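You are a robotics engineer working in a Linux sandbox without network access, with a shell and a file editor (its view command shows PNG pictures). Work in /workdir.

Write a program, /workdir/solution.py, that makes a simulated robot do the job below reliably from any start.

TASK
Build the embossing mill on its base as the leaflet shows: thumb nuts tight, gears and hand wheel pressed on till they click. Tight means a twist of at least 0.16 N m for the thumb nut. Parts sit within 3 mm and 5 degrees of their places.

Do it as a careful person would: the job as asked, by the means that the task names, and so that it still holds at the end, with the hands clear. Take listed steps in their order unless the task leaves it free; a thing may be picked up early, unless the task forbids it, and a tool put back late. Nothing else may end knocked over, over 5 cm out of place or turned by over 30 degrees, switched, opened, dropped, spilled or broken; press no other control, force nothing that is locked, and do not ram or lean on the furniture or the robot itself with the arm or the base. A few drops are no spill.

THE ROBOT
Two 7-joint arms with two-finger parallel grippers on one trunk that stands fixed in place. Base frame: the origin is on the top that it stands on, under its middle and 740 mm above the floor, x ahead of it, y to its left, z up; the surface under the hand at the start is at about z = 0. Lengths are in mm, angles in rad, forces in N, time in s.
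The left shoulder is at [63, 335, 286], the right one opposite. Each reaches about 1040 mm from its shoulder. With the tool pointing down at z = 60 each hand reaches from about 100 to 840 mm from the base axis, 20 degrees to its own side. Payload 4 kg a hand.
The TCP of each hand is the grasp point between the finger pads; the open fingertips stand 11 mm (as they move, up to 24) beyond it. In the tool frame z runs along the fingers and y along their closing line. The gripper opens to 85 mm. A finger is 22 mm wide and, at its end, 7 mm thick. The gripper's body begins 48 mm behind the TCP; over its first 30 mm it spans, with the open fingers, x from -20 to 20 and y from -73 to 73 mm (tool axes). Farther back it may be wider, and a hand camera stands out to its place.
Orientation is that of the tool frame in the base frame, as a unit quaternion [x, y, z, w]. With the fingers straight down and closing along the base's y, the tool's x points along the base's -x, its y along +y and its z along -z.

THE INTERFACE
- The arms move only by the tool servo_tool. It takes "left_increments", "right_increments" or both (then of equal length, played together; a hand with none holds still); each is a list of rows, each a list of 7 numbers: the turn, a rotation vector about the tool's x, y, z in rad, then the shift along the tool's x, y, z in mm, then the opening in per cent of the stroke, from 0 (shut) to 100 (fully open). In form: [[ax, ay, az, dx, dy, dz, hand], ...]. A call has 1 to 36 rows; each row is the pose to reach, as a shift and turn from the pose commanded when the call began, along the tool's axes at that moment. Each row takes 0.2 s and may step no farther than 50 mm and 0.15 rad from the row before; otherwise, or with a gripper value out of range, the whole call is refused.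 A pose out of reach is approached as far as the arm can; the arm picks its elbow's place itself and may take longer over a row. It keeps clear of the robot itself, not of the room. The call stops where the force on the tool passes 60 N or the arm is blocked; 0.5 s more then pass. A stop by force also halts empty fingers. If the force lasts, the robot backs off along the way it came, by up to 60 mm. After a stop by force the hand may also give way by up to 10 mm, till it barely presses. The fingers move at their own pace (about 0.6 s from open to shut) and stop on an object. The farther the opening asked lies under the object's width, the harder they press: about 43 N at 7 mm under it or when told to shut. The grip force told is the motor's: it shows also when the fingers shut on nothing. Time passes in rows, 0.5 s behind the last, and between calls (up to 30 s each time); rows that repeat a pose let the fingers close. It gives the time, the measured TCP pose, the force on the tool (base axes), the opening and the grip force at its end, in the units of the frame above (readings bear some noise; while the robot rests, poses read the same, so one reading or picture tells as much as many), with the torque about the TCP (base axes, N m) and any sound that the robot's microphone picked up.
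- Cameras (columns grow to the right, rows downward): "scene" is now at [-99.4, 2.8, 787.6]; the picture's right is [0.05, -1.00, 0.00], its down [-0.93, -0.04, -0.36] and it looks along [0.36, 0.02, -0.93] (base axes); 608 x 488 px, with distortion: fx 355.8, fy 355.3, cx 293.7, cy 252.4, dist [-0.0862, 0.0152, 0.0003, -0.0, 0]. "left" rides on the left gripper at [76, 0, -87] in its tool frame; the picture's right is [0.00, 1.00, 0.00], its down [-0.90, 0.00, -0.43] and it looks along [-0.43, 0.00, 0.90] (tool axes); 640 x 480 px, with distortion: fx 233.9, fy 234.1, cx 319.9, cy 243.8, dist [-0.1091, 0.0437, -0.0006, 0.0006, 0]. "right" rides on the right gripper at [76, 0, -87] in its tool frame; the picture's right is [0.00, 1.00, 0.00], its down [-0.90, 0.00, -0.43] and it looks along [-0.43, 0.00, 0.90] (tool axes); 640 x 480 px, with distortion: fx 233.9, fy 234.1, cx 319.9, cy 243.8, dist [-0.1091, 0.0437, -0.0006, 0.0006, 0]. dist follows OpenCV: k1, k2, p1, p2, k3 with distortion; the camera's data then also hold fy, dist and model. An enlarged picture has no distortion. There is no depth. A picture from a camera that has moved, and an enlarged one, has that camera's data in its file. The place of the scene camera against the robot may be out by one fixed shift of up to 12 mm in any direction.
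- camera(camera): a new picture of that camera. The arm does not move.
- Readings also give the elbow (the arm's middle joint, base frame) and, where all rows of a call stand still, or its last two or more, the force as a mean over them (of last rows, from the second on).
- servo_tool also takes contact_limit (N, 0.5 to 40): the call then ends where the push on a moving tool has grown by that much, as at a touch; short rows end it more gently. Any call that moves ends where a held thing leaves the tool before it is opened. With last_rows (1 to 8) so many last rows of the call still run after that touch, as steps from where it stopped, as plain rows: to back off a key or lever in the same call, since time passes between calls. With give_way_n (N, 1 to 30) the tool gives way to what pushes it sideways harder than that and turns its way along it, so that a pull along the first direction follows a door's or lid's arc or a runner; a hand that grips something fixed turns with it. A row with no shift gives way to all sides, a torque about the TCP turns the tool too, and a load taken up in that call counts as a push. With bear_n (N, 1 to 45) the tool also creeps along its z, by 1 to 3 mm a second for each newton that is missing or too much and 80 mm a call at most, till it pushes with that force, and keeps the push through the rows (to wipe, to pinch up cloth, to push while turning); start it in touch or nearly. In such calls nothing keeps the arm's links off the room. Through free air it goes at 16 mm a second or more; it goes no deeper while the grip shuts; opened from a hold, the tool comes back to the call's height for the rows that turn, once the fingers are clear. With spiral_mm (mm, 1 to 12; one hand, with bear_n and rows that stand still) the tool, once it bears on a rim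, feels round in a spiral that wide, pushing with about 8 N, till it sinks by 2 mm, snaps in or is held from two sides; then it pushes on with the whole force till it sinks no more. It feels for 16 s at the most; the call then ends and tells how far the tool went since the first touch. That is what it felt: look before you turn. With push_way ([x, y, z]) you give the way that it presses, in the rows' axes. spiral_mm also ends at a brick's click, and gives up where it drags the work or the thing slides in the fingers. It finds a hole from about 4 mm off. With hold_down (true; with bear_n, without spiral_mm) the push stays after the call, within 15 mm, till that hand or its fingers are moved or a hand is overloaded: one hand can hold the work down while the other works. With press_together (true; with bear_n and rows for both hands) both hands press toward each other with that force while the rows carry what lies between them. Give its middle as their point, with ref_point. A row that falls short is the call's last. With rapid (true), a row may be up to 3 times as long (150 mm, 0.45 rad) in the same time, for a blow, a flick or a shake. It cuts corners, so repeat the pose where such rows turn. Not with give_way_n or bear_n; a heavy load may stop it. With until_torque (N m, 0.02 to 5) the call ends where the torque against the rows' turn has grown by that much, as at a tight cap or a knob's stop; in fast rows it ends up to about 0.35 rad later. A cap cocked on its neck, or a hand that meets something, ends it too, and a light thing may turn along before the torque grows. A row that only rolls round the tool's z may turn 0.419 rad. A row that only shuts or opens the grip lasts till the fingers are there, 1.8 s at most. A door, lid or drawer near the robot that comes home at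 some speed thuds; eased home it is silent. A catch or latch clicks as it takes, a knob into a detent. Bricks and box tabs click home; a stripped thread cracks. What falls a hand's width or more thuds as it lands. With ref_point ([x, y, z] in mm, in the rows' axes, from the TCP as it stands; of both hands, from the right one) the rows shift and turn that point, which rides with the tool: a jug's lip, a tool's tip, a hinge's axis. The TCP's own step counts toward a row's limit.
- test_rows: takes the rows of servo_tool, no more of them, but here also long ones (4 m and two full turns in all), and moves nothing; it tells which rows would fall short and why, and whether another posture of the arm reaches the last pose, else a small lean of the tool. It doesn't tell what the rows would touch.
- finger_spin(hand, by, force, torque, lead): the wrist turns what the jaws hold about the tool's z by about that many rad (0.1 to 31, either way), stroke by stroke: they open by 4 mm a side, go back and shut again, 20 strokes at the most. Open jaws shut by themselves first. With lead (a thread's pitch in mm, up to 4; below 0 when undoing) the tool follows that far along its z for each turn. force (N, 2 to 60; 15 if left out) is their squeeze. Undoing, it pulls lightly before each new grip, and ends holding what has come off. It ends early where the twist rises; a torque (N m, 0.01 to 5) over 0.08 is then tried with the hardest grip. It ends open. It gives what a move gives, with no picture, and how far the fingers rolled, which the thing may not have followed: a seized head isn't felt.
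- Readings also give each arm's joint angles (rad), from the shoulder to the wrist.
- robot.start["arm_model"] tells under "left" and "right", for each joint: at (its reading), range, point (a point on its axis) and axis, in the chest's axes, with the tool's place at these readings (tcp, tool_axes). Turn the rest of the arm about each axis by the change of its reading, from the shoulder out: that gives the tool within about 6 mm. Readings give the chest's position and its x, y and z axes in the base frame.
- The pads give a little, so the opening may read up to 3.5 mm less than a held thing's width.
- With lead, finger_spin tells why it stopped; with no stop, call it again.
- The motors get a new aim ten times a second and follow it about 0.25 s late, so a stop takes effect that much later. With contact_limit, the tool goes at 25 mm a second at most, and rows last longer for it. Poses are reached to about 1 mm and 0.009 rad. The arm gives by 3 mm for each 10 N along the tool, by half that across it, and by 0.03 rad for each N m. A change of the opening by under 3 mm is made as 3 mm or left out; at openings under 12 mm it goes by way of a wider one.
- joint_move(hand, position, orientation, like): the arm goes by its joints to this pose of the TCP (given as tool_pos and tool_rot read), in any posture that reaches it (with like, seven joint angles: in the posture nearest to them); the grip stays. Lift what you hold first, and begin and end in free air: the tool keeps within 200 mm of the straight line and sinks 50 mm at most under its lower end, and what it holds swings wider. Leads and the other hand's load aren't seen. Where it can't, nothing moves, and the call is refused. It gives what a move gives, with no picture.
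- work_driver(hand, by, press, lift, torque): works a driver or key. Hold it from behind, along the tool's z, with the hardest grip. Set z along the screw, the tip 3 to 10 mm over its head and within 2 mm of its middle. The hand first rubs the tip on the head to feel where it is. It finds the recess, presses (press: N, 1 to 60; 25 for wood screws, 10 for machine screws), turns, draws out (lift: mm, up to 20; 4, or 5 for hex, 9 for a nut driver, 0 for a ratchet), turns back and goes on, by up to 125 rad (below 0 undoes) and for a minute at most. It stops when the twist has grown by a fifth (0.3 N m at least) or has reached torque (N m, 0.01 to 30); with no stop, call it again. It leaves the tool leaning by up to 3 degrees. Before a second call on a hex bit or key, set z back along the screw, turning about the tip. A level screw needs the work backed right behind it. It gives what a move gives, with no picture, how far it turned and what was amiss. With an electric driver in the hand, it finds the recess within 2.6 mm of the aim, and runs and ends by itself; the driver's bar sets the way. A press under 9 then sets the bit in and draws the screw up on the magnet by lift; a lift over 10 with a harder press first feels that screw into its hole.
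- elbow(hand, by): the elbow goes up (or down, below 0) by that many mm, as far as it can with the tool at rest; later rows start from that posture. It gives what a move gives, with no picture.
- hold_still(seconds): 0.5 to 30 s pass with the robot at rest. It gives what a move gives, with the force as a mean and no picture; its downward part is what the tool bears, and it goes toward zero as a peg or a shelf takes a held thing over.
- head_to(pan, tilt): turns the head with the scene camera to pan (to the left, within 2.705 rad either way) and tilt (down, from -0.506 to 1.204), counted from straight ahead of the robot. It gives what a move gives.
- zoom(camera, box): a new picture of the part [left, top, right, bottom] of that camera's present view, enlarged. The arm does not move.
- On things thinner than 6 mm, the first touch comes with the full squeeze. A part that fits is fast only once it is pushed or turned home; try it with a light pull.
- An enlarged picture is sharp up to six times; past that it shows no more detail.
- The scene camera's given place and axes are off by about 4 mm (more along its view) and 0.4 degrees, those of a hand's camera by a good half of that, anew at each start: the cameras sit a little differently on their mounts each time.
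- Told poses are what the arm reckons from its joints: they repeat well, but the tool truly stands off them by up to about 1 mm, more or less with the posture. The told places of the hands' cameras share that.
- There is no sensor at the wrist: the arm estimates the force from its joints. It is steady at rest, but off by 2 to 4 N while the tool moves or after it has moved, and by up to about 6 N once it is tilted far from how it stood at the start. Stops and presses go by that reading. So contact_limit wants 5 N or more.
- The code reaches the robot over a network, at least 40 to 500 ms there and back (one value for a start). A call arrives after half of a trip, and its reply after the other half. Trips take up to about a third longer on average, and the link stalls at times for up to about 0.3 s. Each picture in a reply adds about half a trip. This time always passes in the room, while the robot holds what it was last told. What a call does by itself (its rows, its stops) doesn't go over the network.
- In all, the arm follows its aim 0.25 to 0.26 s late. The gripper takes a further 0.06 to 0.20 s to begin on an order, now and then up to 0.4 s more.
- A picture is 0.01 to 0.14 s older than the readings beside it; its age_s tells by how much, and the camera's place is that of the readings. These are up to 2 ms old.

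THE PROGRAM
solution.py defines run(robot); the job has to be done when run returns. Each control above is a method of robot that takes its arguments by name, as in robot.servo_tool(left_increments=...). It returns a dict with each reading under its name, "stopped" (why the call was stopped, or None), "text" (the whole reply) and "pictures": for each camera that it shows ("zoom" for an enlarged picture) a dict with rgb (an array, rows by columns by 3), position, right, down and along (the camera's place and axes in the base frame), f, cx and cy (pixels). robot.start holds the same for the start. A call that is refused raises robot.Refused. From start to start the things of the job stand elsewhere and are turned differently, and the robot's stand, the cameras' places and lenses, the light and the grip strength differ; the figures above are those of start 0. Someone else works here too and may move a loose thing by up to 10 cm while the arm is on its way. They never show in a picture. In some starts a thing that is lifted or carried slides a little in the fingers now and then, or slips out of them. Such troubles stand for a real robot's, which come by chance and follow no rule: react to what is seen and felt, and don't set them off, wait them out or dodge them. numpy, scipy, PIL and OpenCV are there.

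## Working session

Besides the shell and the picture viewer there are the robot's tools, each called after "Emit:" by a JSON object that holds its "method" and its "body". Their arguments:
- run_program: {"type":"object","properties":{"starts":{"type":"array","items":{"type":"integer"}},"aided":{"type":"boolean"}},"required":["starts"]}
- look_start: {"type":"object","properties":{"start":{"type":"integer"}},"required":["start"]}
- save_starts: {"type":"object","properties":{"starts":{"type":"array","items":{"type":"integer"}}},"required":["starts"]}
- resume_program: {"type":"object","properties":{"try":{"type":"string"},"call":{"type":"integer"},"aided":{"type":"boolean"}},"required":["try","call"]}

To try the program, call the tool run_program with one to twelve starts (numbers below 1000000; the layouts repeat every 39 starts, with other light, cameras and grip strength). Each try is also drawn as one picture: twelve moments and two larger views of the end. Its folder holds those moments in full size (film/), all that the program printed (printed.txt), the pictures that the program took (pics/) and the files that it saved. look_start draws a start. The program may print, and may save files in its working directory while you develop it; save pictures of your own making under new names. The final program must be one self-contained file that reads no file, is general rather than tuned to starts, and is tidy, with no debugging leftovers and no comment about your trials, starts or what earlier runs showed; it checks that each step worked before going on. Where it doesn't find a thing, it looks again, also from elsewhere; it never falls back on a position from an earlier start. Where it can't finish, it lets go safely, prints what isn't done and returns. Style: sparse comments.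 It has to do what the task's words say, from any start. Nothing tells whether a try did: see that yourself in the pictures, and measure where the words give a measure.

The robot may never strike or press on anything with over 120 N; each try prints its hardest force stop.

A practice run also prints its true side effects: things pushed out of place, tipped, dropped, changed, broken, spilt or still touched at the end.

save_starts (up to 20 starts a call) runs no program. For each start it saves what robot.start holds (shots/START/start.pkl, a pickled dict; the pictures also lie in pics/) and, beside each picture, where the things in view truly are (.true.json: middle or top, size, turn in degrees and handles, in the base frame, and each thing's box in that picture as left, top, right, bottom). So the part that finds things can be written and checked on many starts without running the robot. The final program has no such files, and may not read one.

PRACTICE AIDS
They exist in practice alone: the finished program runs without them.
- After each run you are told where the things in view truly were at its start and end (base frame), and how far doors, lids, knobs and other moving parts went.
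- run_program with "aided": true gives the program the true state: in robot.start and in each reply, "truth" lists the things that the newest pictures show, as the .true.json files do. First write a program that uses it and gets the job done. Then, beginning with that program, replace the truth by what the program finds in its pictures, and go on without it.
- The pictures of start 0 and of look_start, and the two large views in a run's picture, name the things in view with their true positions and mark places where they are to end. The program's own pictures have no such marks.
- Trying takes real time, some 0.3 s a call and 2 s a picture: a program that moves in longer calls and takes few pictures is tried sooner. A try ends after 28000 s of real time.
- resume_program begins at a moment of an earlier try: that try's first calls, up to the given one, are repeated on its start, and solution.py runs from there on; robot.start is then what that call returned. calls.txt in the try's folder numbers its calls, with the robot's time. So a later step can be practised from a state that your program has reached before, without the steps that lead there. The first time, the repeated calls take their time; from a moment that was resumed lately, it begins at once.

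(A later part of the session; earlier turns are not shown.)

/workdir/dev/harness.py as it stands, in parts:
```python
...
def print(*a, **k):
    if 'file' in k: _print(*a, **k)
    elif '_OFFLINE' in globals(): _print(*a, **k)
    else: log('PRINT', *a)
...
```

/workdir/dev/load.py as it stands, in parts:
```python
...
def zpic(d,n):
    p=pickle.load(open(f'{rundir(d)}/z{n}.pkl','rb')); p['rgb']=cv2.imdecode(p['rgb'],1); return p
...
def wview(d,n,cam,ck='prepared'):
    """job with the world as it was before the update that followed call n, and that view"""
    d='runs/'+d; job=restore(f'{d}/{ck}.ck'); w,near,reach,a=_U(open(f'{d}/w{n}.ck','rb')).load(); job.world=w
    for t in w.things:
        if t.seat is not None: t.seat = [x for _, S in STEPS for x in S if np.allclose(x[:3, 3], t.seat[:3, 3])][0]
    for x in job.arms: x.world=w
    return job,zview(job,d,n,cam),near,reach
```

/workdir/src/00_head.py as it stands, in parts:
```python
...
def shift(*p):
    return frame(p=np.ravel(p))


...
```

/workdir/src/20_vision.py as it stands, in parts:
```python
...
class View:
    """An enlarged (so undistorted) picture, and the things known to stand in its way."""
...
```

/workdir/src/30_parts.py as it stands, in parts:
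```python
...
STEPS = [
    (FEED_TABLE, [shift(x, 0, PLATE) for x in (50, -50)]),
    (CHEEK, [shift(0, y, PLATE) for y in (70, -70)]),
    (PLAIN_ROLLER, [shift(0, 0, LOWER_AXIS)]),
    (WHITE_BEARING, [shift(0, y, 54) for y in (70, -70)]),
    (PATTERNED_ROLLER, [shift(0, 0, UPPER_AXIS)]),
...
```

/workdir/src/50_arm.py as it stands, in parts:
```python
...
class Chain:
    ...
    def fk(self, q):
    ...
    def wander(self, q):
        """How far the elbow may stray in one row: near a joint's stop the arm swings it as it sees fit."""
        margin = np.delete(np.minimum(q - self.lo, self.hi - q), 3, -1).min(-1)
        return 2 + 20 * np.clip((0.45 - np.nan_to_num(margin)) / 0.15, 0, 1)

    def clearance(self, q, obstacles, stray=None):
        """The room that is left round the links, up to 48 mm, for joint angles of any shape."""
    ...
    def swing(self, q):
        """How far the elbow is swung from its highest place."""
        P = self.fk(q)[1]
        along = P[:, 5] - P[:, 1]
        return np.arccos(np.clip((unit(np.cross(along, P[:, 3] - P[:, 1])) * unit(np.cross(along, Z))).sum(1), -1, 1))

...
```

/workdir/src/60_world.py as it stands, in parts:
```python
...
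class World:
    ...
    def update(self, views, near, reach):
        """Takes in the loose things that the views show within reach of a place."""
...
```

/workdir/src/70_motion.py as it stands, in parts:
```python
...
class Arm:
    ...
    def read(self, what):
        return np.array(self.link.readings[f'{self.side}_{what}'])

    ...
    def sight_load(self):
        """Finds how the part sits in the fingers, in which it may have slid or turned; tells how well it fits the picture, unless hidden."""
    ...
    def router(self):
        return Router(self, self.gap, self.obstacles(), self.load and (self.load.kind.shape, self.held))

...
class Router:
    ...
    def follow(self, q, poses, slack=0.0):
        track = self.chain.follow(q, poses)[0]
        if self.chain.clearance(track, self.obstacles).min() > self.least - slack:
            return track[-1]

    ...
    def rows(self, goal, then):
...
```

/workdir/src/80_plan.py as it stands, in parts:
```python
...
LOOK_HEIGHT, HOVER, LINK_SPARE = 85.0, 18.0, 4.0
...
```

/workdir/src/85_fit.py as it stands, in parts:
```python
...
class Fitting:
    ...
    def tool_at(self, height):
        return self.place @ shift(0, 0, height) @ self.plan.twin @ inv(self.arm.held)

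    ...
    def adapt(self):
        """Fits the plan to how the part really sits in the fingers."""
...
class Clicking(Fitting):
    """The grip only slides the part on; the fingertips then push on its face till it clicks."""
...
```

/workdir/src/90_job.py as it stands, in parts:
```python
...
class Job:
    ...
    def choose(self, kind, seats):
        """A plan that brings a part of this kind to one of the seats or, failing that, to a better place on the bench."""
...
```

```bash
cd /workdir && cat src/85_fit.py | sed -n 1,140p; cat src/80_plan.py
```

```text
# ---------------------------------------------------------------- seating a part

class Fitting:
    """Slides the held part onto its seat; heights count from there, along the way it comes in."""

    def __init__(self, plan, seat):
        self.plan, self.seat, self.arm, self.thing, self.kind = plan, seat, plan.arm, plan.thing, plan.thing.kind
        self.world, self.place, self.felt = plan.arm.world, plan.arm.world.mill @ seat, np.inf

    @property
    def axis(self):
        return self.place[:3, 2]

    @property
    def height(self):
        return (inv(self.place) @ self.arm.tool @ self.arm.held @ inv(self.plan.twin))[2, 3]

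    def tool_at(self, height):
        return self.place @ shift(0, 0, height) @ self.plan.twin @ inv(self.arm.held)

    def sight_seat(self):
        """The seat as this hand sees it from here, which takes out the arm's own small errors."""
        view = self.arm.look(carry(self.world.mill, BASE.shape.corners), mill=False)
        others = self.world.built[1:] + [self.thing.body]
        mill = fit_pose([view], BASE.shape, self.world.mill, [1, 1, 0.7, 0.002, 0.002, 0.004], [2.5, 2, 1.5, 1, 0.6], others=others)
        self.place = mill @ self.seat

    def advance(self, target, slack, step, force):
        """Goes down to the target, feeling round for the way where the part stands on an edge above the slack."""
        for feel in (True, True, False):
            if self.height > target + 1:
                free = self.height > self.kind.entry + 1
                goal = self.tool_at(target) if free else shift(self.axis * (target - self.height)) @ self.arm.tool
                self.arm.straight(*[self.tool_at(self.kind.entry + 0.5)] * bool(free), goal, step=step, contact_limit=force)
            if self.height < slack:
                return True
            if feel:
                self.arm.press(-self.axis, 9, spiral_mm=3)
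        return False

    def enter(self):
        end, slack = self.plan.release + 0.4, max(self.plan.release, self.kind.drop) + 2.5
        first = max(end, self.kind.entry - 20)
        return self.advance(first, max(first + 2.5, slack), 4, 8) and self.advance(end, slack, 45, 15)

    def withdraw(self):
        return self.axis * (self.kind.entry + HOVER - self.height)

    def offset(self):
        """How far from its seat the part is seen to be."""
        shape, thing, found = self.kind.shape, self.thing, []
        view = self.arm.look(thing.surround(1.4), mill=False)
        others, seated = [body for body in self.world.built if body[1] is not thing.pose], self.place @ self.plan.twin
        for height in (0, 4, 9, 15):
            pose = fit_pose([view], shape, shift(self.axis * height) @ seated, [1, 1, 2, 0.02, 0.02, 0.01], [2.5, 2, 1.5, 1, 0.6], self.place, others)
            found.append((edge_score(view, shape, pose, others)[0] - 0.04 * (height > 0), pose))
        score, pose = max(found, key=lambda f: f[0])
        return score, inv(self.place) @ pose @ inv(self.plan.twin)

    def seen_within(self, height):
        score, offset = self.offset()
        return score > 0.48 and norm(offset[:2, 3]) < 3 and -5 < offset[2, 3] < height

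    def landed(self):
        """Whether a part that has left the fingers over its seat has slid on by itself."""
        tool, entry = self.arm.tool, self.kind.entry
        if self.height < entry - 6 and apart(tool, self.tool_at(self.height)) < 6:
            return True
        return apart(tool, self.tool_at(entry)) < 40 and self.seen_within(THREAD + 4)

    def adapt(self):
        """Fits the plan to how the part really sits in the fingers."""
        plan, grasp, drop = self.plan, self.plan.grasp._replace(pose=inv(self.arm.held)), self.kind.drop + 3
        if apart(grasp.pose, plan.grasp.pose) > 2.5 or angle(grasp.pose, plan.grasp.pose) > 0.05:
            planner, twins = Planner(self.arm, self.thing), [T for T in self.kind.twins if angle(T, plan.twin) < 0.4]
            cost, _, twin, release = planner.placing(grasp, planner.places(grasp, [plan.seat], twins, drop), self.kind.entry, drop)
            if cost == np.inf:
                raise Trouble(f'the {self.kind.name} has slid too far in the fingers')
            self.plan = plan._replace(grasp=grasp, twin=twin, release=release)

    def insert(self):
        arm, kind = self.arm, self.kind
        self.adapt()
        arm.travel(self.tool_at(kind.entry + HOVER), [self.tool_at(self.plan.release)])
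        for _ in range(3):
            arm.sight_load()
            self.adapt()
            self.sight_seat()
            arm.straight(self.tool_at(kind.entry + HOVER), self.tool_at(kind.entry + 5), settle=1)
            if self.enter():
                return
            arm.straight(shift(self.withdraw()) @ arm.tool, settle=1)
        raise Trouble(f'the {kind.name} does not go onto its seat')

    def pushes(self):
        """Openings and tool poses that bring the fingertips near the middle of the part's face, as the tool is turned and otherwise."""
        arm, shape, seat = self.arm, self.kind.shape, self.world.mill @ self.seat
        face = shape.solids[0].hi[2] if self.kind.round else shape.box.hi[2]
        others = [seat @ turn(Z * roll) @ turn(Y * (pi + tilt)) for roll in spaced(0, 2 * pi, 0.4) for tilt in (0, 0.4, -0.4, 0.75, -0.75)]
        for T in [arm.tool] + sorted((T for T in others if T[2, 2] < 0.05), key=lambda T: angle(T, arm.tool) + T[:3, 2] @ self.axis):
            turned, found, obstacles = frame(T[:3, :3]), [], arm.obstacles()
            for gap, x, y in itertools.product((16, 24, 0), (0, 3, -3, 6, -6), (0, 3, -3, 6, -6)):
                tips = carry(turned, [(side, 0, fingertip(gap)) for side in (-11, 11)])
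                leading = np.average(tips, 0, np.exp(-tips @ self.axis))
                aside = np.cross(self.axis, np.cross(carry(turned, (x, y, 0)), self.axis))
                pose = shift(carry(seat, (face + 3.5) * Z) - leading + aside) @ turned
                room = min(sweep_room(hand_shape(gap).skin, [shift(self.axis * h) @ pose for h in (0, 6, 12, 20, 28)], obstacles, 5))
                if room > 1:
                    found.append((np.hypot(x, y) / 3 + 3 * max(2.2 - room, 0) + 0.02 * abs(gap - 16), gap, self.place @ inv(seat) @ pose))
            for _, gap, pose in sorted(found, key=lambda f: f[0])[:4:2]:
                clear = shift(self.axis * (max(shape.box.hi[2], self.kind.entry) - 6)) @ pose
                if self.direct(clear, pose) or len(arm.options(clear, [pose], obstacles)[0]):
                    yield gap, clear, pose

    def back(self, clear):
        return shift(self.axis * max((clear - self.arm.tool)[:3, 3] @ self.axis, 0)) @ self.arm.tool

    def direct(self, clear, pose):
        """Whether the hand can go over to the push as it stands, with the elbow free."""
        arm = self.arm
        return angle(arm.tool, pose) < 0.05 and arm.router().follow(arm.q, line(arm.tool, self.back(clear), clear, pose)) is not None

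    def push(self, gap, clear, pose):
        arm = self.arm
        if self.direct(clear, pose):
            arm.straight(self.back(clear), clear)
            arm.grip(gap)
        else:
            arm.travel(clear, [pose], gap)
        arm.straight(shift(self.axis * -2) @ pose, step=5, contact_limit=7)
        self.bear()
        self.felt = distances(carry(arm.tool, hand_shape(gap).skin), [(self.kind.shape, self.place @ self.plan.twin)], 20).min()
        for _ in range(3):
            if arm.straight(self.back(clear), settle=1, contact_limit=20):
                break

    def bear(self):
        self.arm.press(-self.axis, 10)


# ---------------------------------------------------------------- choosing a grasp

TILTS = np.radians([0, 10, -10, 20, -20, 29, -29, 37, -37, 45, -45, 53, -53])
SLIDES, BITES = np.array([0, 3, -3, 6, -6, 9, -9, 15, -15, 22, -22, 30, -30.0]), np.array([19, 14, 10, 6, 2.5])
LOOK_HEIGHT, HOVER, LINK_SPARE = 85.0, 18.0, 4.0
Grasp = collections.namedtuple('Grasp', 'cost pose width')
Plan = collections.namedtuple('Plan', 'cost arm thing grasp pick opening seat twin release')


def grasps(kind, pose, thorough):
    """Tool poses, in the part's own frame, that take it from above as it lies; the soundest first."""
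    found, back, centre = [], inv(pose), carry(pose, kind.shape.mid)
    floor = max(0.0, carry(pose, kind.shape.corners)[:, 2].min()) + (1.5 if thorough else kind.bare)
    for pinch in kind.pinches:
        axis, points = pose[:3, :3] @ pinch.axis, carry(pose, pinch.points)
        if abs(axis[2]) > 0.35:
            continue
        middle, full = points.mean(0), None
        for tilt, y in itertools.product(TILTS, (axis, -axis)):
            z = unit(y * y[2] - Z)
            R = np.c_[np.cross(y, z), y, z] @ turn(Y * tilt)[:3, :3]
            u, _, w = ((points - middle) @ R).T
            under = np.abs(u - SLIDES[:, None]) < 10.6
            first = np.where(under, w, 1e3).min(1)
            lowest = middle[2] + SLIDES * R[2, 0] - 11 * abs(R[2, 0]) - (pinch.width / 2 + 14) * abs(R[2, 1]) - floor
            depth = np.minimum(first[:, None] + BITES, lowest[:, None] / -R[2, 2])
            held = under[:, None] & (w < depth[..., None])
            count = held.sum(-1)
            full = full or count[0, 2]
            mean_u, mean_w = (held @ v / np.maximum(count, 1) for v in (u, w))
            lever = (middle + mean_u[..., None] * R[:, 0] + mean_w[..., None] * R[:, 2] - centre) @ np.cross(y, z)
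            cost = abs(tilt) + 1.5 * abs(axis[2]) + np.abs(lever) / 12 + np.abs(mean_u - SLIDES[:, None]) / 20
            cost += np.maximum(8 - (depth - mean_w), 0) / 8 + 1.5 * np.maximum(1 - count / max(full, 1), 0)
            cost[(count < 0.3 * max(full, 1)) | (depth - mean_w < 1.8) | (np.diff(depth, prepend=np.inf) == 0)] = np.inf
            for i, j in np.argwhere(cost < min(cost.min() + 2.5 - 3 * min(abs(tilt), 0.7) + 9 * thorough, 9)):
                tool = frame(R, middle + SLIDES[i] * R[:, 0] + (depth[i, j] - fingertip(pinch.width)) * R[:, 2])
                found.append(Grasp(cost[i, j], back @ tool, pinch.width))
    return sorted(found, key=lambda g: g.cost)


class Planner:
    """Weighs ways for one arm to bring one thing to one of several places."""

    def __init__(self, arm, thing, thorough=False):
        self.arm, self.thing, self.kind, self.thorough, self.known = arm, thing, thing.kind, thorough, {}
        self.obstacles = arm.obstacles(but=thing, whole=False)
        self.solid = self.obstacles + [arm.chain.column()]

    def remembered(self, function, pose, grain, *more):
        key = function.__name__, np.round(pose[:3] / (0.02, 0.02, 0.02, grain) + 0.013).astype(int).tobytes(), *more
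            self.known[key] = function(pose, *more)

    def strain(self, pose, way):
        """The least cost of a posture that brings the tool down to the pose, the last stretch along the way."""
        before = shift(way) @ pose
        costs = self.arm.options(raised(before, 120 if self.thorough else 200), [before, pose], self.obstacles, LINK_SPARE)[1]
        setbacks = sum(apart(T, pose) < 40 and angle(T, pose) < 0.5 for T in self.arm.setbacks)
        return costs.min(initial=np.inf) + 1.5 * setbacks if setbacks < 3 else np.inf

    def room(self, poses, gap, more=()):
        room, lowest = sweep_room(hand_shape(round(gap)).skin, poses, self.solid + list(more), 8)
        return room if lowest > 0.5 else -1

    def pick(self, grasp):
        """The cost of taking the thing so, and the opening to come with."""
        tool = self.thing.pose @ grasp.pose
        cost = self.remembered(self.strain, tool, 25, (0, 0, LOOK_HEIGHT))
        best = np.inf, None
        if cost == np.inf or hand_shape(round(grasp.width), True).distance(carry(inv(tool), self.thing.points)).min() < -2:
            return best
        for spare in (16, 8, 5) if self.thorough else (16, 8):
            gap = min(grasp.width + spare, 85)
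            room = self.room([tool], gap)
            if room > 1.5 and self.room([shift(0, 0, h) @ tool for h in (0, 5, 10, 18)], gap, [self.thing.body]) > 1.5:
                room = min(room, self.room([shift(0, 0, h) @ tool for h in (10, 22, 36, 55, 80, 110)], gap))
                if room > 1.5:
                    best = min(best, (cost + 0.2 * max(6 - room, 0) + (16 - spare) / 20, gap), key=lambda b: b[0])
                if room >= 6:
                    break
        return best

    def place(self, tool, width, axis, entry, drop):
        """The cost of leaving the thing with this pose of the tool, and how far short of it the fingers have to let go."""
        axis, gap = np.array(axis), width + RELEASE_SPARE
        strain = self.remembered(self.strain, tool, 25, tuple(np.round(axis * (entry + HOVER)))) if tool[2, 2] < 0.05 else np.inf
        if strain == np.inf or self.room([shift(axis * drop) @ tool], gap) < 1:
            return np.inf, None
        release = 0.0
        while (room := self.room([shift(axis * release) @ tool], gap)) < 1:
            release = min(drop, release + max(1.2 - room, 0.7))
        way = [shift(axis * h) @ tool for h in np.r_[np.arange(release + 8, entry, 16), entry + HOVER]]
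        if self.room(way + [shift(0, 0, h) @ way[-1] for h in (25, 60, 110)], gap) < 1:
            return np.inf, None
        return strain + 0.06 * release + 0.1 * max(3 - room, 0), release

    def places(self, grasp, seats, twins, drop):
        """(cost, seat, twin) wherever the hand would come from above and keep off the bench; the cheapest first."""
        tools = (np.array(seats)[:, None] @ np.array(twins) @ grasp.pose).reshape(-1, 4, 4)
        lowest = tools[:, 2, 3] + (tools[:, 2, :3] @ hand_shape(round(grasp.width + RELEASE_SPARE)).corners.T).min(1) + drop
        costs = 0.3 * np.abs(tools[:, 2, 1]) + 0.03 * angle(tools, self.thing.pose @ grasp.pose)
        fit = np.flatnonzero((tools[:, 2, 2] < 0.05) & (np.abs(tools[:, 2, 1]) < 0.75) & (lowest > 0.5))
        return [(costs[i], seats[i // len(twins)], twins[i % len(twins)]) for i in sorted(fit, key=costs.take)]

    def placing(self, grasp, places, entry, drop):
        """The cheapest (cost, seat, twin, release) for a grasp."""
        best = np.inf, None, None, None
        for least, seat, twin in places:
            if least < best[0] - 0.2:
                cost, release = self.remembered(self.place, seat @ twin @ grasp.pose, 0.7, grasp.width, tuple(np.round(seat[:3, 2], 3)), entry, drop)
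                best = min(best, (cost + least, seat, twin, release), key=lambda b: b[0])
        return best

    def reachable(self, plan, entry):
        coming = Router(self.arm, plan.opening, self.obstacles + [self.thing.body])
        going = Router(self.arm, plan.grasp.width, self.obstacles, (self.kind.shape, inv(plan.grasp.pose)))
        over, down = (plan.seat @ shift(0, 0, h) @ plan.twin @ plan.grasp.pose for h in (entry + HOVER, plan.release))
        return coming.landings(shift(0, 0, LOOK_HEIGHT) @ plan.pick, [plan.pick], LINK_SPARE) and going.landings(over, [down], LINK_SPARE)

    def plan(self, seats, twins, entry, drop, bound=np.inf):
        best, now, enough = None, self.arm.tool, np.inf
        for grasp in grasps(self.kind, self.thing.pose, self.thorough):
            if grasp.cost >= min(bound, enough):
                break
            tool = self.thing.pose @ grasp.pose
            cost = grasp.cost + 0.1 * angle(now, tool) * (not self.arm.parked)
            places = self.places(grasp, seats, twins, drop)
            if not places or cost + self.remembered(self.strain, tool, 25, (0, 0, LOOK_HEIGHT)) >= bound:
                continue
            if self.room([tool], min(grasp.width + 6, 85)) < 1:
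                continue
            there, *where = self.placing(grasp, places, entry, drop)
            here, opening = self.pick(grasp) if cost + there < bound else (np.inf, None)
            plan = Plan(cost + there + here, self.arm, self.thing, grasp, tool, opening, *where)
            if plan.cost < bound and self.reachable(plan, entry):
                best, bound, enough = plan, plan.cost, min(enough, grasp.cost + 0.5)
        return best

    def sweeps(self, way, length):
        """(cost, arm, start, end) for the shut fingertips to come down behind the thing and push it along the way."""
        points, middle = self.thing.points, self.thing.middle
        tight = min(distances(points, self.solid, 3).min(), 0) - 1
        if distances(points + np.arange(10, length + 1, 10)[:, None, None] * way, self.solid, 3).min() < tight:
            return
        rear = ((points - middle) @ way)[np.abs((points - middle) @ np.cross(Z, way)) < 16].min()
        for standoff, roll, tilt in itertools.product((16, 26), rolls(Z, 4), (0, 0.5, -0.5)):
            tips = (middle + (rear - standoff) * way) * (1, 1, 0) + Z * (max(points[:, 2].min(), 0) + 3 + 11 * abs(tilt))
            start = shift(tips) @ roll @ upright(np.arctan2(way[1], way[0]), tilt) @ shift(0, 0, -fingertip(0))
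            end = shift(way * (length + standoff - 10)) @ start
            down, up = ([shift(0, 0, h) @ T for h in (0, 10, 22, 36, 55, 80, 110)] for T in (start, end))
            if self.room(down, 0, [self.thing.body]) > 1.5 and self.room(line(start, end, step=10) + up, 0) > 1.5:
                costs = self.arm.options(shift(0, 0, LOOK_HEIGHT) @ start, [start, end], self.obstacles, LINK_SPARE)[1]
                yield from ((cost + abs(tilt) + self.arm.parked, self.arm, start, end) for cost in np.sort(costs)[:1])
```

```bash
cd /workdir && cat > dev/t84.py <<'E'
exec(open('/workdir/dev/load.py').read())
d='035_start84'
job,v,near,reach=wview(d,361,'right','p17')
w=job.world; arm=job.arms[1]; job.arms[0].parked=True; arm.parked=False
job.fresh=w.update([v],near,reach)
kind,seats=[s for s in STEPS if s[0].name=='yellow gear'][0]
plan,seat=job.choose(kind,seats)
job.link.readings.update(zpic('runs/'+d,365)['readings'])
arm.load,arm.held,arm.opening=plan.thing,inv(plan.grasp.pose),29
arm.held=shift(-1.18,-.59,1.67)@arm.held
f=Clicking(plan,seat)
f.adapt()
goal,then=f.tool_at(kind.entry+HOVER),[f.tool_at(f.plan.release)]
R=arm.router(); rows=R.rows(goal,then)
tr=arm.chain.follow(arm.q,rows)[0,1:]
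cl=arm.chain.clearance(tr,R.obstacles); st=np.cumsum(arm.chain.wander(tr)); cs=arm.chain.clearance(tr,R.obstacles,st)
P=arm.chain.fk(tr)[1]
print(len(rows))
for i,T in enumerate(rows): print(i+1,T[:3,3].round(),tr[i],P[i,3].round(),cl[i].round(),st[i].round(),cs[i].round(),arm.chain.swing(tr[i:i+1]))
pickle.dump((arm.q,rows),open('/workdir/dev/r84.pkl','wb'))
E
OMP_NUM_THREADS=1 python3 dev/t84.py
```

```text
[330 0s r1] update 4  [('yellow gear', 176.6, -525.6, 8.2, 4, 'r0t0', 1.62), ('hand wheel', 82.1, -515.4, 20.5, 76, 'r0t0', 1.58)]
[330 0s r2] choose ('yellow gear', 'right', 3.36, 'grasp', array([   1.67,   -2.89,   25.58, -151.3 ,   87.35,   12.78]), 'tilt', 10, 'open', 56.4, 'rel', 0.0, array([  0., -83.,  94.])) (1.3s)
52
1 [ 180. -529.   71.] [ 1.65 -0.48  2.63  2.36  0.44  0.59 -0.35] [  93. -517.  661.] 48.0 6.0 48.0 [0.23]
2 [ 180. -529.  114.] [ 1.54 -0.35  2.51  2.32  0.31  0.74 -0.23] [  73. -472.  682.] 48.0 8.0 48.0 [0.21]
3 [ 180. -529.  157.] [ 1.45 -0.23  2.44  2.25  0.2   0.9  -0.11] [  66. -424.  696.] 48.0 10.0 48.0 [0.16]
4 [ 180. -529.  200.] [ 1.38 -0.12  2.4   2.17  0.11  1.06  0.  ] [  68. -378.  704.] 48.0 12.0 48.0 [0.07]
5 [ 198. -536.  212.] [ 1.38 -0.1   2.37  2.14  0.09  1.07  0.09] [  69. -371.  705.] 48.0 14.0 48.0 [0.06]
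6 [ 217. -542.  224.] [ 1.39 -0.09  2.34  2.1   0.07  1.09  0.19] [  71. -364.  705.] 48.0 16.0 48.0 [0.05]
7 [ 237. -546.  237.] [ 1.4  -0.07  2.31  2.06  0.06  1.1   0.28] [  72. -357.  706.] 48.0 18.0 48.0 [0.04]
8 [ 256. -548.  251.] [ 1.41 -0.05  2.29  2.02  0.04  1.11  0.37] [  73. -349.  706.] 48.0 20.0 48.0 [0.02]
9 [ 275. -548.  265.] [ 1.42 -0.04  2.26  1.98  0.02  1.13  0.46] [  74. -342.  706.] 48.0 22.0 48.0 [0.]
10 [ 295. -546.  279.] [ 1.44 -0.02  2.24  1.95  0.01  1.14  0.55] [  75. -335.  707.] 48.0 24.0 48.0 [0.01]
11 [ 314. -543.  293.] [ 1.45 -0.    2.22  1.91 -0.01  1.15  0.64] [  76. -327.  707.] 48.0 26.0 48.0 [0.03]
12 [ 332. -538.  308.] [ 1.47  0.02  2.21  1.87 -0.03  1.17  0.73] [  77. -320.  706.] 48.0 28.0 48.0 [0.05]
13 [ 350. -531.  323.] [ 1.49  0.03  2.19  1.84 -0.05  1.18  0.81] [  77. -313.  706.] 48.0 30.0 48.0 [0.07]
14 [ 364. -547.  336.] [ 1.47  0.05  2.21  1.81 -0.08  1.14  0.76] [  78. -307.  706.] 48.0 32.0 48.0 [0.1]
15 [ 376. -564.  352.] [ 1.45  0.06  2.23  1.79 -0.12  1.1   0.71] [  80. -300.  705.] 48.0 34.0 48.0 [0.12]
16 [ 387. -581.  369.] [ 1.43  0.08  2.25  1.77 -0.16  1.07  0.66] [  81. -294.  705.] 48.0 36.0 48.0 [0.14]
17 [ 397. -600.  389.] [ 1.41  0.1   2.27  1.75 -0.2   1.03  0.61] [  83. -287.  704.] 48.0 38.0 48.0 [0.16]
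18 [ 404. -618.  410.] [ 1.39  0.11  2.3   1.72 -0.24  0.99  0.56] [  85. -281.  703.] 48.0 40.0 48.0 [0.19]
19 [ 409. -637.  433.] [ 1.37  0.13  2.32  1.7  -0.28  0.96  0.51] [  88. -275.  702.] 48.0 42.0 48.0 [0.21]
20 [ 413. -655.  458.] [ 1.35  0.15  2.34  1.68 -0.32  0.92  0.46] [  90. -268.  701.] 48.0 44.0 48.0 [0.24]
21 [ 414. -674.  484.] [ 1.33  0.17  2.37  1.66 -0.37  0.89  0.41] [  93. -262.  700.] 48.0 46.0 48.0 [0.26]
22 [ 446. -649.  496.] [ 1.38  0.19  2.36  1.66 -0.41  0.85  0.47] [  92. -252.  698.] 48.0 48.0 48.0 [0.3]
23 [ 476. -623.  506.] [ 1.43  0.2   2.34  1.67 -0.45  0.81  0.52] [  89. -243.  697.] 48.0 50.0 48.0 [0.33]
24 [ 506. -594.  514.] [ 1.48  0.22  2.31  1.68 -0.48  0.75  0.56] [  85. -237.  696.] 48.0 52.0 48.0 [0.35]
25 [ 534. -565.  521.] [ 1.52  0.22  2.27  1.69 -0.49  0.69  0.6 ] [  81. -233.  695.] 48.0 54.0 48.0 [0.37]
26 [ 561. -534.  526.] [ 1.55  0.22  2.2   1.69 -0.49  0.63  0.62] [  78. -232.  695.] 48.0 56.0 48.0 [0.37]
27 [ 559. -523.  501.] [ 1.51  0.23  2.12  1.71 -0.4   0.65  0.63] [  82. -231.  695.] 48.0 58.0 48.0 [0.38]
28 [ 556. -515.  472.] [ 1.43  0.22  2.    1.72 -0.3   0.67  0.62] [  88. -235.  695.] 48.0 60.0 48.0 [0.37]
29 [ 552. -510.  440.] [ 1.32  0.21  1.83  1.73 -0.2   0.7   0.61] [  96. -244.  696.] 48.0 62.0 48.0 [0.35]
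30 [ 546. -507.  404.] [ 1.13  0.2   1.6   1.74 -0.14  0.73  0.63] [ 110. -252.  697.] 48.0 64.0 48.0 [0.33]
31 [ 538. -505.  367.] [ 0.93  0.24  1.41  1.75 -0.15  0.77  0.7 ] [ 132. -252.  693.] 48.0 66.0 48.0 [0.35]
32 [ 527. -504.  329.] [ 0.77  0.29  1.28  1.77 -0.2   0.81  0.82] [ 158. -249.  687.] 48.0 68.0 48.0 [0.39]
33 [ 512. -503.  291.] [ 0.63  0.35  1.18  1.78 -0.26  0.86  0.93] [ 186. -249.  679.] 48.0 70.0 48.0 [0.42]
34 [ 495. -502.  253.] [ 0.52  0.41  1.09  1.79 -0.31  0.91  1.04] [ 213. -253.  670.] 48.0 72.0 48.0 [0.44]
35 [ 475. -499.  218.] [ 0.41  0.46  1.01  1.8  -0.35  0.96  1.15] [ 240. -261.  660.] 48.0 74.0 48.0 [0.45]
36 [ 454. -494.  185.] [ 0.31  0.52  0.94  1.81 -0.39  1.01  1.25] [ 265. -273.  649.] 48.0 76.0 48.0 [0.46]
37 [ 431. -487.  156.] [ 0.22  0.57  0.87  1.82 -0.43  1.06  1.35] [ 288. -288.  637.] 48.0 78.0 48.0 [0.46]
38 [ 409. -477.  131.] [ 0.13  0.62  0.81  1.83 -0.46  1.11  1.45] [ 308. -306.  625.] 48.0 80.0 48.0 [0.46]
39 [ 387. -465.  110.] [ 0.04  0.67  0.75  1.84 -0.49  1.16  1.54] [ 326. -326.  612.] 48.0 82.0 48.0 [0.45]
40 [ 367. -451.   95.] [-0.04  0.72  0.7   1.85 -0.52  1.21  1.64] [ 341. -347.  599.] 48.0 84.0 48.0 [0.44]
41 [ 349. -435.   84.] [-0.11  0.77  0.64  1.86 -0.54  1.26  1.72] [ 352. -370.  586.] 48.0 86.0 48.0 [0.42]
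42 [ 333. -419.   77.] [-0.19  0.81  0.59  1.87 -0.57  1.31  1.81] [ 361. -393.  574.] 48.0 88.0 48.0 [0.4]
43 [ 321. -402.   75.] [-0.26  0.85  0.54  1.88 -0.59  1.36  1.9 ] [ 366. -416.  561.] 48.0 90.0 48.0 [0.38]
44 [ 312. -386.   77.] [-0.32  0.89  0.5   1.89 -0.61  1.41  1.98] [ 369. -440.  549.] 48.0 92.0 48.0 [0.36]
45 [ 305. -372.   83.] [-0.39  0.92  0.45  1.9  -0.62  1.46  2.06] [ 370. -462.  538.] 48.0 94.0 48.0 [0.34]
46 [ 301. -359.   92.] [-0.45  0.95  0.41  1.91 -0.64  1.5   2.14] [ 368. -484.  527.] 48.0 96.0 48.0 [0.31]
47 [ 299. -348.  103.] [-0.5   0.98  0.36  1.92 -0.65  1.55  2.21] [ 365. -504.  518.] 48.0 98.0 48.0 [0.29]
48 [ 299. -339.  117.] [-0.56  1.01  0.32  1.93 -0.66  1.6   2.29] [ 360. -524.  509.] 48.0 101.0 48.0 [0.26]
49 [ 300. -333.  133.] [-0.61  1.03  0.28  1.94 -0.67  1.65  2.37] [ 353. -543.  501.] 48.0 110.0 48.0 [0.23]
50 [ 301. -330.  150.] [-0.67  1.05  0.24  1.95 -0.68  1.7   2.44] [ 344. -561.  493.] 48.0 126.0 39.0 [0.19]
51 [ 301. -330.  124.] [-0.67  1.12  0.23  1.93 -0.69  1.66  2.47] [ 354. -570.  469.] 48.0 138.0 19.0 [0.2]
52 [ 301. -330.   97.] [-0.67  1.18  0.23  1.9  -0.7   1.64  2.49] [ 362. -578.  443.] 48.0 146.0 3.0 [0.2]
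```

```bash
cd /workdir && ls runs/035_start84/pics | wc -l; ls runs/035_start84/pics | grep -E "^(35|36)"
```

```text
286
356_zoom.json
356_zoom.png
359_zoom.json
359_zoom.png
363_zoom.json
363_zoom.png
365_zoom.json
365_zoom.png
366_zoom.json
366_zoom.png
```

```bash
cd /workdir && cat > dev/t84.py <<'E'
exec(open('/workdir/dev/load.py').read())
d='035_start84'
_z=zpic
def zpic(dd,n):
    p=_z(dd,n); im=cv2.imread(f'/workdir/runs/{d}/pics/{n-2}_zoom.png')[:,:,::-1]; print('diff',np.abs(im.astype(int)-p['rgb']).mean()); p['rgb']=np.ascontiguousarray(im); return p
job,v,near,reach=wview(d,361,'right','p17')
w=job.world; arm=job.arms[1]; job.arms[0].parked=True; arm.parked=False
job.fresh=w.update([v],near,reach)
kind,seats=[s for s in STEPS if s[0].name=='yellow gear'][0]
plan,seat=job.choose(kind,seats)
p=zpic('runs/'+d,365)
job.link.readings.update(p['readings'])
arm.load,arm.held,arm.opening=plan.thing,inv(plan.grasp.pose),29
arm.camera.view=lambda pts,bl,c: View(p,arm.camera.correction,bl)
arm.sight_load()
f=Clicking(plan,seat)
f.adapt()
goal,then=f.tool_at(kind.entry+HOVER),[f.tool_at(f.plan.release)]
R=arm.router(); rows=R.rows(goal,then)
tr=arm.chain.follow(arm.q,rows)[0,1:]
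cl=arm.chain.clearance(tr,R.obstacles); st=np.cumsum(arm.chain.wander(tr)); cs=arm.chain.clearance(tr,R.obstacles,st)
P=arm.chain.fk(tr)[1]
print(len(rows))
for i,T in enumerate(rows): print(i+1,T[:3,3].round(),tr[i],P[i,3].round(),cl[i].round(),st[i].round(),cs[i].round(),arm.chain.swing(tr[i:i+1]))
pickle.dump((arm.q,rows,arm.chain.at),open('/workdir/dev/r84.pkl','wb'))
E
OMP_NUM_THREADS=1 python3 dev/t84.py
```

```text
diff 24.058109809027776
[330 0s r1] update 2  []Traceback (most recent call last):
  File "/workdir/dev/t84.py", line 10, in <module>
    plan,seat=job.choose(kind,seats)
              ~~~~~~~~~~^^^^^^^^^^^^
  File "<string>", line 79, in g
  File "/workdir/src/90_job.py", line 186, in choose
    plan = self.seating(things, seats)
  File "/workdir/src/90_job.py", line 130, in seating
    kind = things[0].kind
           ~~~~~~^^^
IndexError: list index out of range
```

```bash
cd /workdir && cat > dev/t84b.py <<'E'
exec(open('/workdir/dev/load.py').read())
d='035_start84'
for n in (361,365,367):
    p=zpic('runs/'+d,n)
    for f in sorted(glob.glob(f'/workdir/runs/{d}/pics/3[4-9]*_zoom.png')):
        im=cv2.imread(f)[:,:,::-1]
        if im.shape==p['rgb'].shape:
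            e=np.abs(im.astype(int)-p['rgb']).mean()
            if e<5: print(n,f,e)
E
OMP_NUM_THREADS=1 python3 dev/t84b.py; ls runs/035_start84/pics | tail -40 | tr '\n' ' '
```

```text
400_zoom.json 400_zoom.png 402_zoom.json 402_zoom.png 404_zoom.json 404_zoom.png 409_zoom.json 409_zoom.png 413_zoom.json 413_zoom.png 415_zoom.json 415_zoom.png 417_zoom.json 417_zoom.png 419_zoom.json 419_zoom.png 421_zoom.json 421_zoom.png 423_zoom.json 423_zoom.png 425_zoom.json 425_zoom.png 427_zoom.json 427_zoom.png 429_zoom.json 429_zoom.png 431_zoom.json 431_zoom.png 433_zoom.json 433_zoom.png 435_zoom.json 435_zoom.png 437_zoom.json 437_zoom.png 439_zoom.json 439_zoom.png 441_zoom.json 441_zoom.png 443_zoom.json 443_zoom.png 
```

```bash
cd /workdir && grep zoom runs/035_start84/calls.txt | awk '{print $1}' | tail -30 | tr '\n' ' '; echo; ls runs/035_start84/pics/*.png | xargs -n1 basename | tail -30 | tr '\n' ' '; cat > dev/t84b.py <<'E'
exec(open('/workdir/dev/load.py').read())
d='035_start84'
for n in (361,365,367):
    p=zpic('runs/'+d,n); best=[]
    for f in sorted(glob.glob(f'/workdir/runs/{d}/pics/*_zoom.png'))[-50:]:
        im=cv2.imread(f)[:,:,::-1]
        if im.shape==p['rgb'].shape:
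            best.append((np.abs(im.astype(int)-p['rgb']).mean(),f[-14:]))
    print(n,sorted(best)[:3])
E
OMP_NUM_THREADS=1 python3 dev/t84b.py
```

```text
335 336 337 340 341 343 345 347 350 351 353 355 357 361 365 367 369 371 373 375 377 379 381 383 385 387 389 391 393 395 
382_zoom.png 383_zoom.png 384_zoom.png 387_zoom.png 388_zoom.png 390_zoom.png 392_zoom.png 394_zoom.png 397_zoom.png 398_zoom.png 400_zoom.png 402_zoom.png 404_zoom.png 409_zoom.png 413_zoom.png 415_zoom.png 417_zoom.png 419_zoom.png 421_zoom.png 423_zoom.png 425_zoom.png 427_zoom.png 429_zoom.png 431_zoom.png 433_zoom.png 435_zoom.png 437_zoom.png 439_zoom.png 441_zoom.png 443_zoom.png 361 [(np.float64(0.6926204427083333), 's/409_zoom.png'), (np.float64(22.670549045138888), 's/398_zoom.png'), (np.float64(23.431026475694445), 's/402_zoom.png')]
365 [(np.float64(0.7491362847222223), 's/413_zoom.png'), (np.float64(28.75947265625), 's/317_zoom.png'), (np.float64(31.859227430555556), 's/339_zoom.png')]
367 [(np.float64(0.8058355034722222), 's/415_zoom.png'), (np.float64(19.36005425347222), 's/417_zoom.png'), (np.float64(20.25680881076389), 's/419_zoom.png')]
```

```bash
cd /workdir && sed -i 's/{n-2}_zoom/{n+48}_zoom/' dev/t84.py && OMP_NUM_THREADS=1 python3 dev/t84.py
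```

```text
diff 0.6926204427083333
[330 0s r1] update 4  [('yellow gear', 176.6, -525.7, 8.2, 20, 'r0t0', 1.62), ('hand wheel', 82.1, -515.4, 20.5, 76, 'r0t0', 1.6)]
[330 0s r2] choose ('yellow gear', 'right', 3.38, 'grasp', array([   0.86,   -3.23,   25.58, -137.82,  105.75,   11.68]), 'tilt', 10, 'open', 56.4, 'rel', 0.0, array([  0., -83.,  94.])) (1.4s)
diff 0.7491362847222223
[330 0s r2] sight_load 0.96 moved [-1.18 -0.59  1.67] [0.02 0.59 0.01] at [-1.22 -0.47 21.54]
35
1 [ 180. -529.   70.] [ 1.66 -0.48  2.64  2.36  0.44  0.58 -0.35] [  94. -519.  661.] 48.0 6.0 48.0 [0.23]
2 [ 180. -529.  112.] [ 1.55 -0.36  2.52  2.32  0.32  0.73 -0.24] [  74. -475.  681.] 48.0 8.0 48.0 [0.22]
3 [ 180. -529.  153.] [ 1.46 -0.24  2.44  2.26  0.21  0.89 -0.12] [  66. -428.  695.] 48.0 10.0 48.0 [0.16]
4 [ 180. -529.  195.] [ 1.39 -0.13  2.41  2.18  0.12  1.04 -0.01] [  67. -383.  703.] 48.0 12.0 48.0 [0.08]
5 [ 180. -529.  237.] [ 1.33 -0.04  2.4   2.1   0.05  1.19  0.09] [  74. -345.  706.] 48.0 14.0 48.0 [0.]
6 [ 180. -529.  278.] [1.3  0.04 2.42 2.   0.01 1.34 0.16] [  81. -316.  706.] 48.0 16.0 48.0 [0.07]
7 [ 180. -529.  320.] [ 1.29  0.08  2.44  1.89 -0.02  1.49  0.21] [  87. -296.  705.] 48.0 18.0 48.0 [0.13]
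8 [ 206. -511.  310.] [ 1.34  0.12  2.39  1.94 -0.05  1.44  0.22] [  88. -282.  703.] 48.0 20.0 48.0 [0.17]
9 [ 230. -490.  299.] [ 1.39  0.15  2.34  1.98 -0.08  1.38  0.23] [  88. -267.  701.] 48.0 22.0 48.0 [0.21]
10 [ 251. -466.  287.] [ 1.44  0.18  2.29  2.03 -0.11  1.32  0.25] [  86. -252.  699.] 48.0 24.0 48.0 [0.26]
11 [ 268. -440.  274.] [ 1.5   0.22  2.23  2.07 -0.14  1.27  0.26] [  83. -236.  696.] 48.0 26.0 48.0 [0.31]
12 [ 281. -412.  260.] [ 1.55  0.25  2.18  2.12 -0.18  1.21  0.28] [  77. -221.  692.] 48.0 28.0 48.0 [0.36]
13 [ 290. -382.  245.] [ 1.61  0.29  2.12  2.17 -0.21  1.15  0.29] [  70. -205.  688.] 48.0 30.0 48.0 [0.41]
14 [ 291. -385.  241.] [ 1.57  0.23  1.99  2.15 -0.13  1.14  0.27] [  74. -227.  694.] 48.0 32.0 48.0 [0.34]
15 [ 292. -388.  232.] [1.4  0.11 1.68 2.14 0.   1.13 0.17] [  82. -279.  703.] 48.0 34.0 48.0 [0.18]
16 [ 291. -391.  220.] [ 0.88  0.17  1.17  2.11 -0.03  1.15  0.3 ] [ 116. -277.  700.] 48.0 36.0 48.0 [0.21]
17 [ 288. -393.  204.] [ 0.75  0.29  1.13  2.1  -0.12  1.17  0.53] [ 159. -250.  687.] 48.0 38.0 48.0 [0.32]
18 [ 284. -394.  188.] [ 0.61  0.39  1.05  2.08 -0.19  1.2   0.72] [ 201. -243.  673.] 48.0 40.0 48.0 [0.39]
19 [ 279. -395.  171.] [ 0.48  0.47  0.98  2.07 -0.24  1.23  0.89] [ 238. -246.  658.] 48.0 42.0 48.0 [0.43]
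20 [ 274. -394.  155.] [ 0.36  0.55  0.9   2.05 -0.29  1.26  1.04] [ 272. -258.  642.] 48.0 44.0 48.0 [0.45]
21 [ 268. -391.  140.] [ 0.25  0.62  0.83  2.04 -0.33  1.28  1.18] [ 301. -276.  627.] 48.0 46.0 48.0 [0.46]
22 [ 263. -387.  127.] [ 0.15  0.68  0.77  2.03 -0.36  1.31  1.31] [ 325. -297.  611.] 48.0 48.0 48.0 [0.45]
23 [ 258. -381.  116.] [ 0.06  0.73  0.71  2.02 -0.4   1.34  1.43] [ 345. -320.  596.] 48.0 50.0 48.0 [0.44]
24 [ 255. -375.  107.] [-0.03  0.78  0.65  2.01 -0.43  1.36  1.54] [ 360. -346.  581.] 48.0 52.0 48.0 [0.43]
25 [ 253. -367.  100.] [-0.11  0.83  0.6   2.   -0.46  1.39  1.65] [ 371. -372.  567.] 48.0 54.0 48.0 [0.41]
26 [ 253. -360.   95.] [-0.19  0.88  0.54  1.99 -0.49  1.41  1.75] [ 378. -398.  553.] 48.0 56.0 48.0 [0.39]
27 [ 255. -353.   92.] [-0.26  0.92  0.49  1.98 -0.52  1.44  1.85] [ 382. -423.  540.] 48.0 58.0 48.0 [0.37]
28 [ 258. -346.   91.] [-0.33  0.95  0.44  1.97 -0.54  1.47  1.95] [ 384. -448.  527.] 48.0 60.0 48.0 [0.34]
29 [ 262. -340.   92.] [-0.4   0.99  0.4   1.96 -0.57  1.49  2.04] [ 382. -473.  516.] 48.0 62.0 48.0 [0.32]
30 [ 268. -335.   94.] [-0.46  1.02  0.35  1.95 -0.59  1.52  2.13] [ 379. -496.  505.] 48.0 64.0 48.0 [0.29]
31 [ 275. -331.   99.] [-0.53  1.05  0.31  1.95 -0.61  1.55  2.21] [ 373. -518.  495.] 48.0 66.0 48.0 [0.26]
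32 [ 283. -329.  104.] [-0.58  1.07  0.27  1.94 -0.64  1.57  2.3 ] [ 366. -539.  486.] 48.0 68.0 48.0 [0.22]
33 [ 292. -329.  112.] [-0.64  1.09  0.23  1.93 -0.66  1.6   2.38] [ 357. -558.  478.] 48.0 72.0 48.0 [0.19]
34 [ 301. -330.  120.] [-0.7   1.11  0.19  1.92 -0.68  1.63  2.46] [ 347. -577.  470.] 48.0 79.0 48.0 [0.16]
35 [ 301. -330.   97.] [-0.7   1.17  0.19  1.9  -0.69  1.61  2.48] [ 354. -584.  449.] 48.0 83.0 48.0 [0.16]
```

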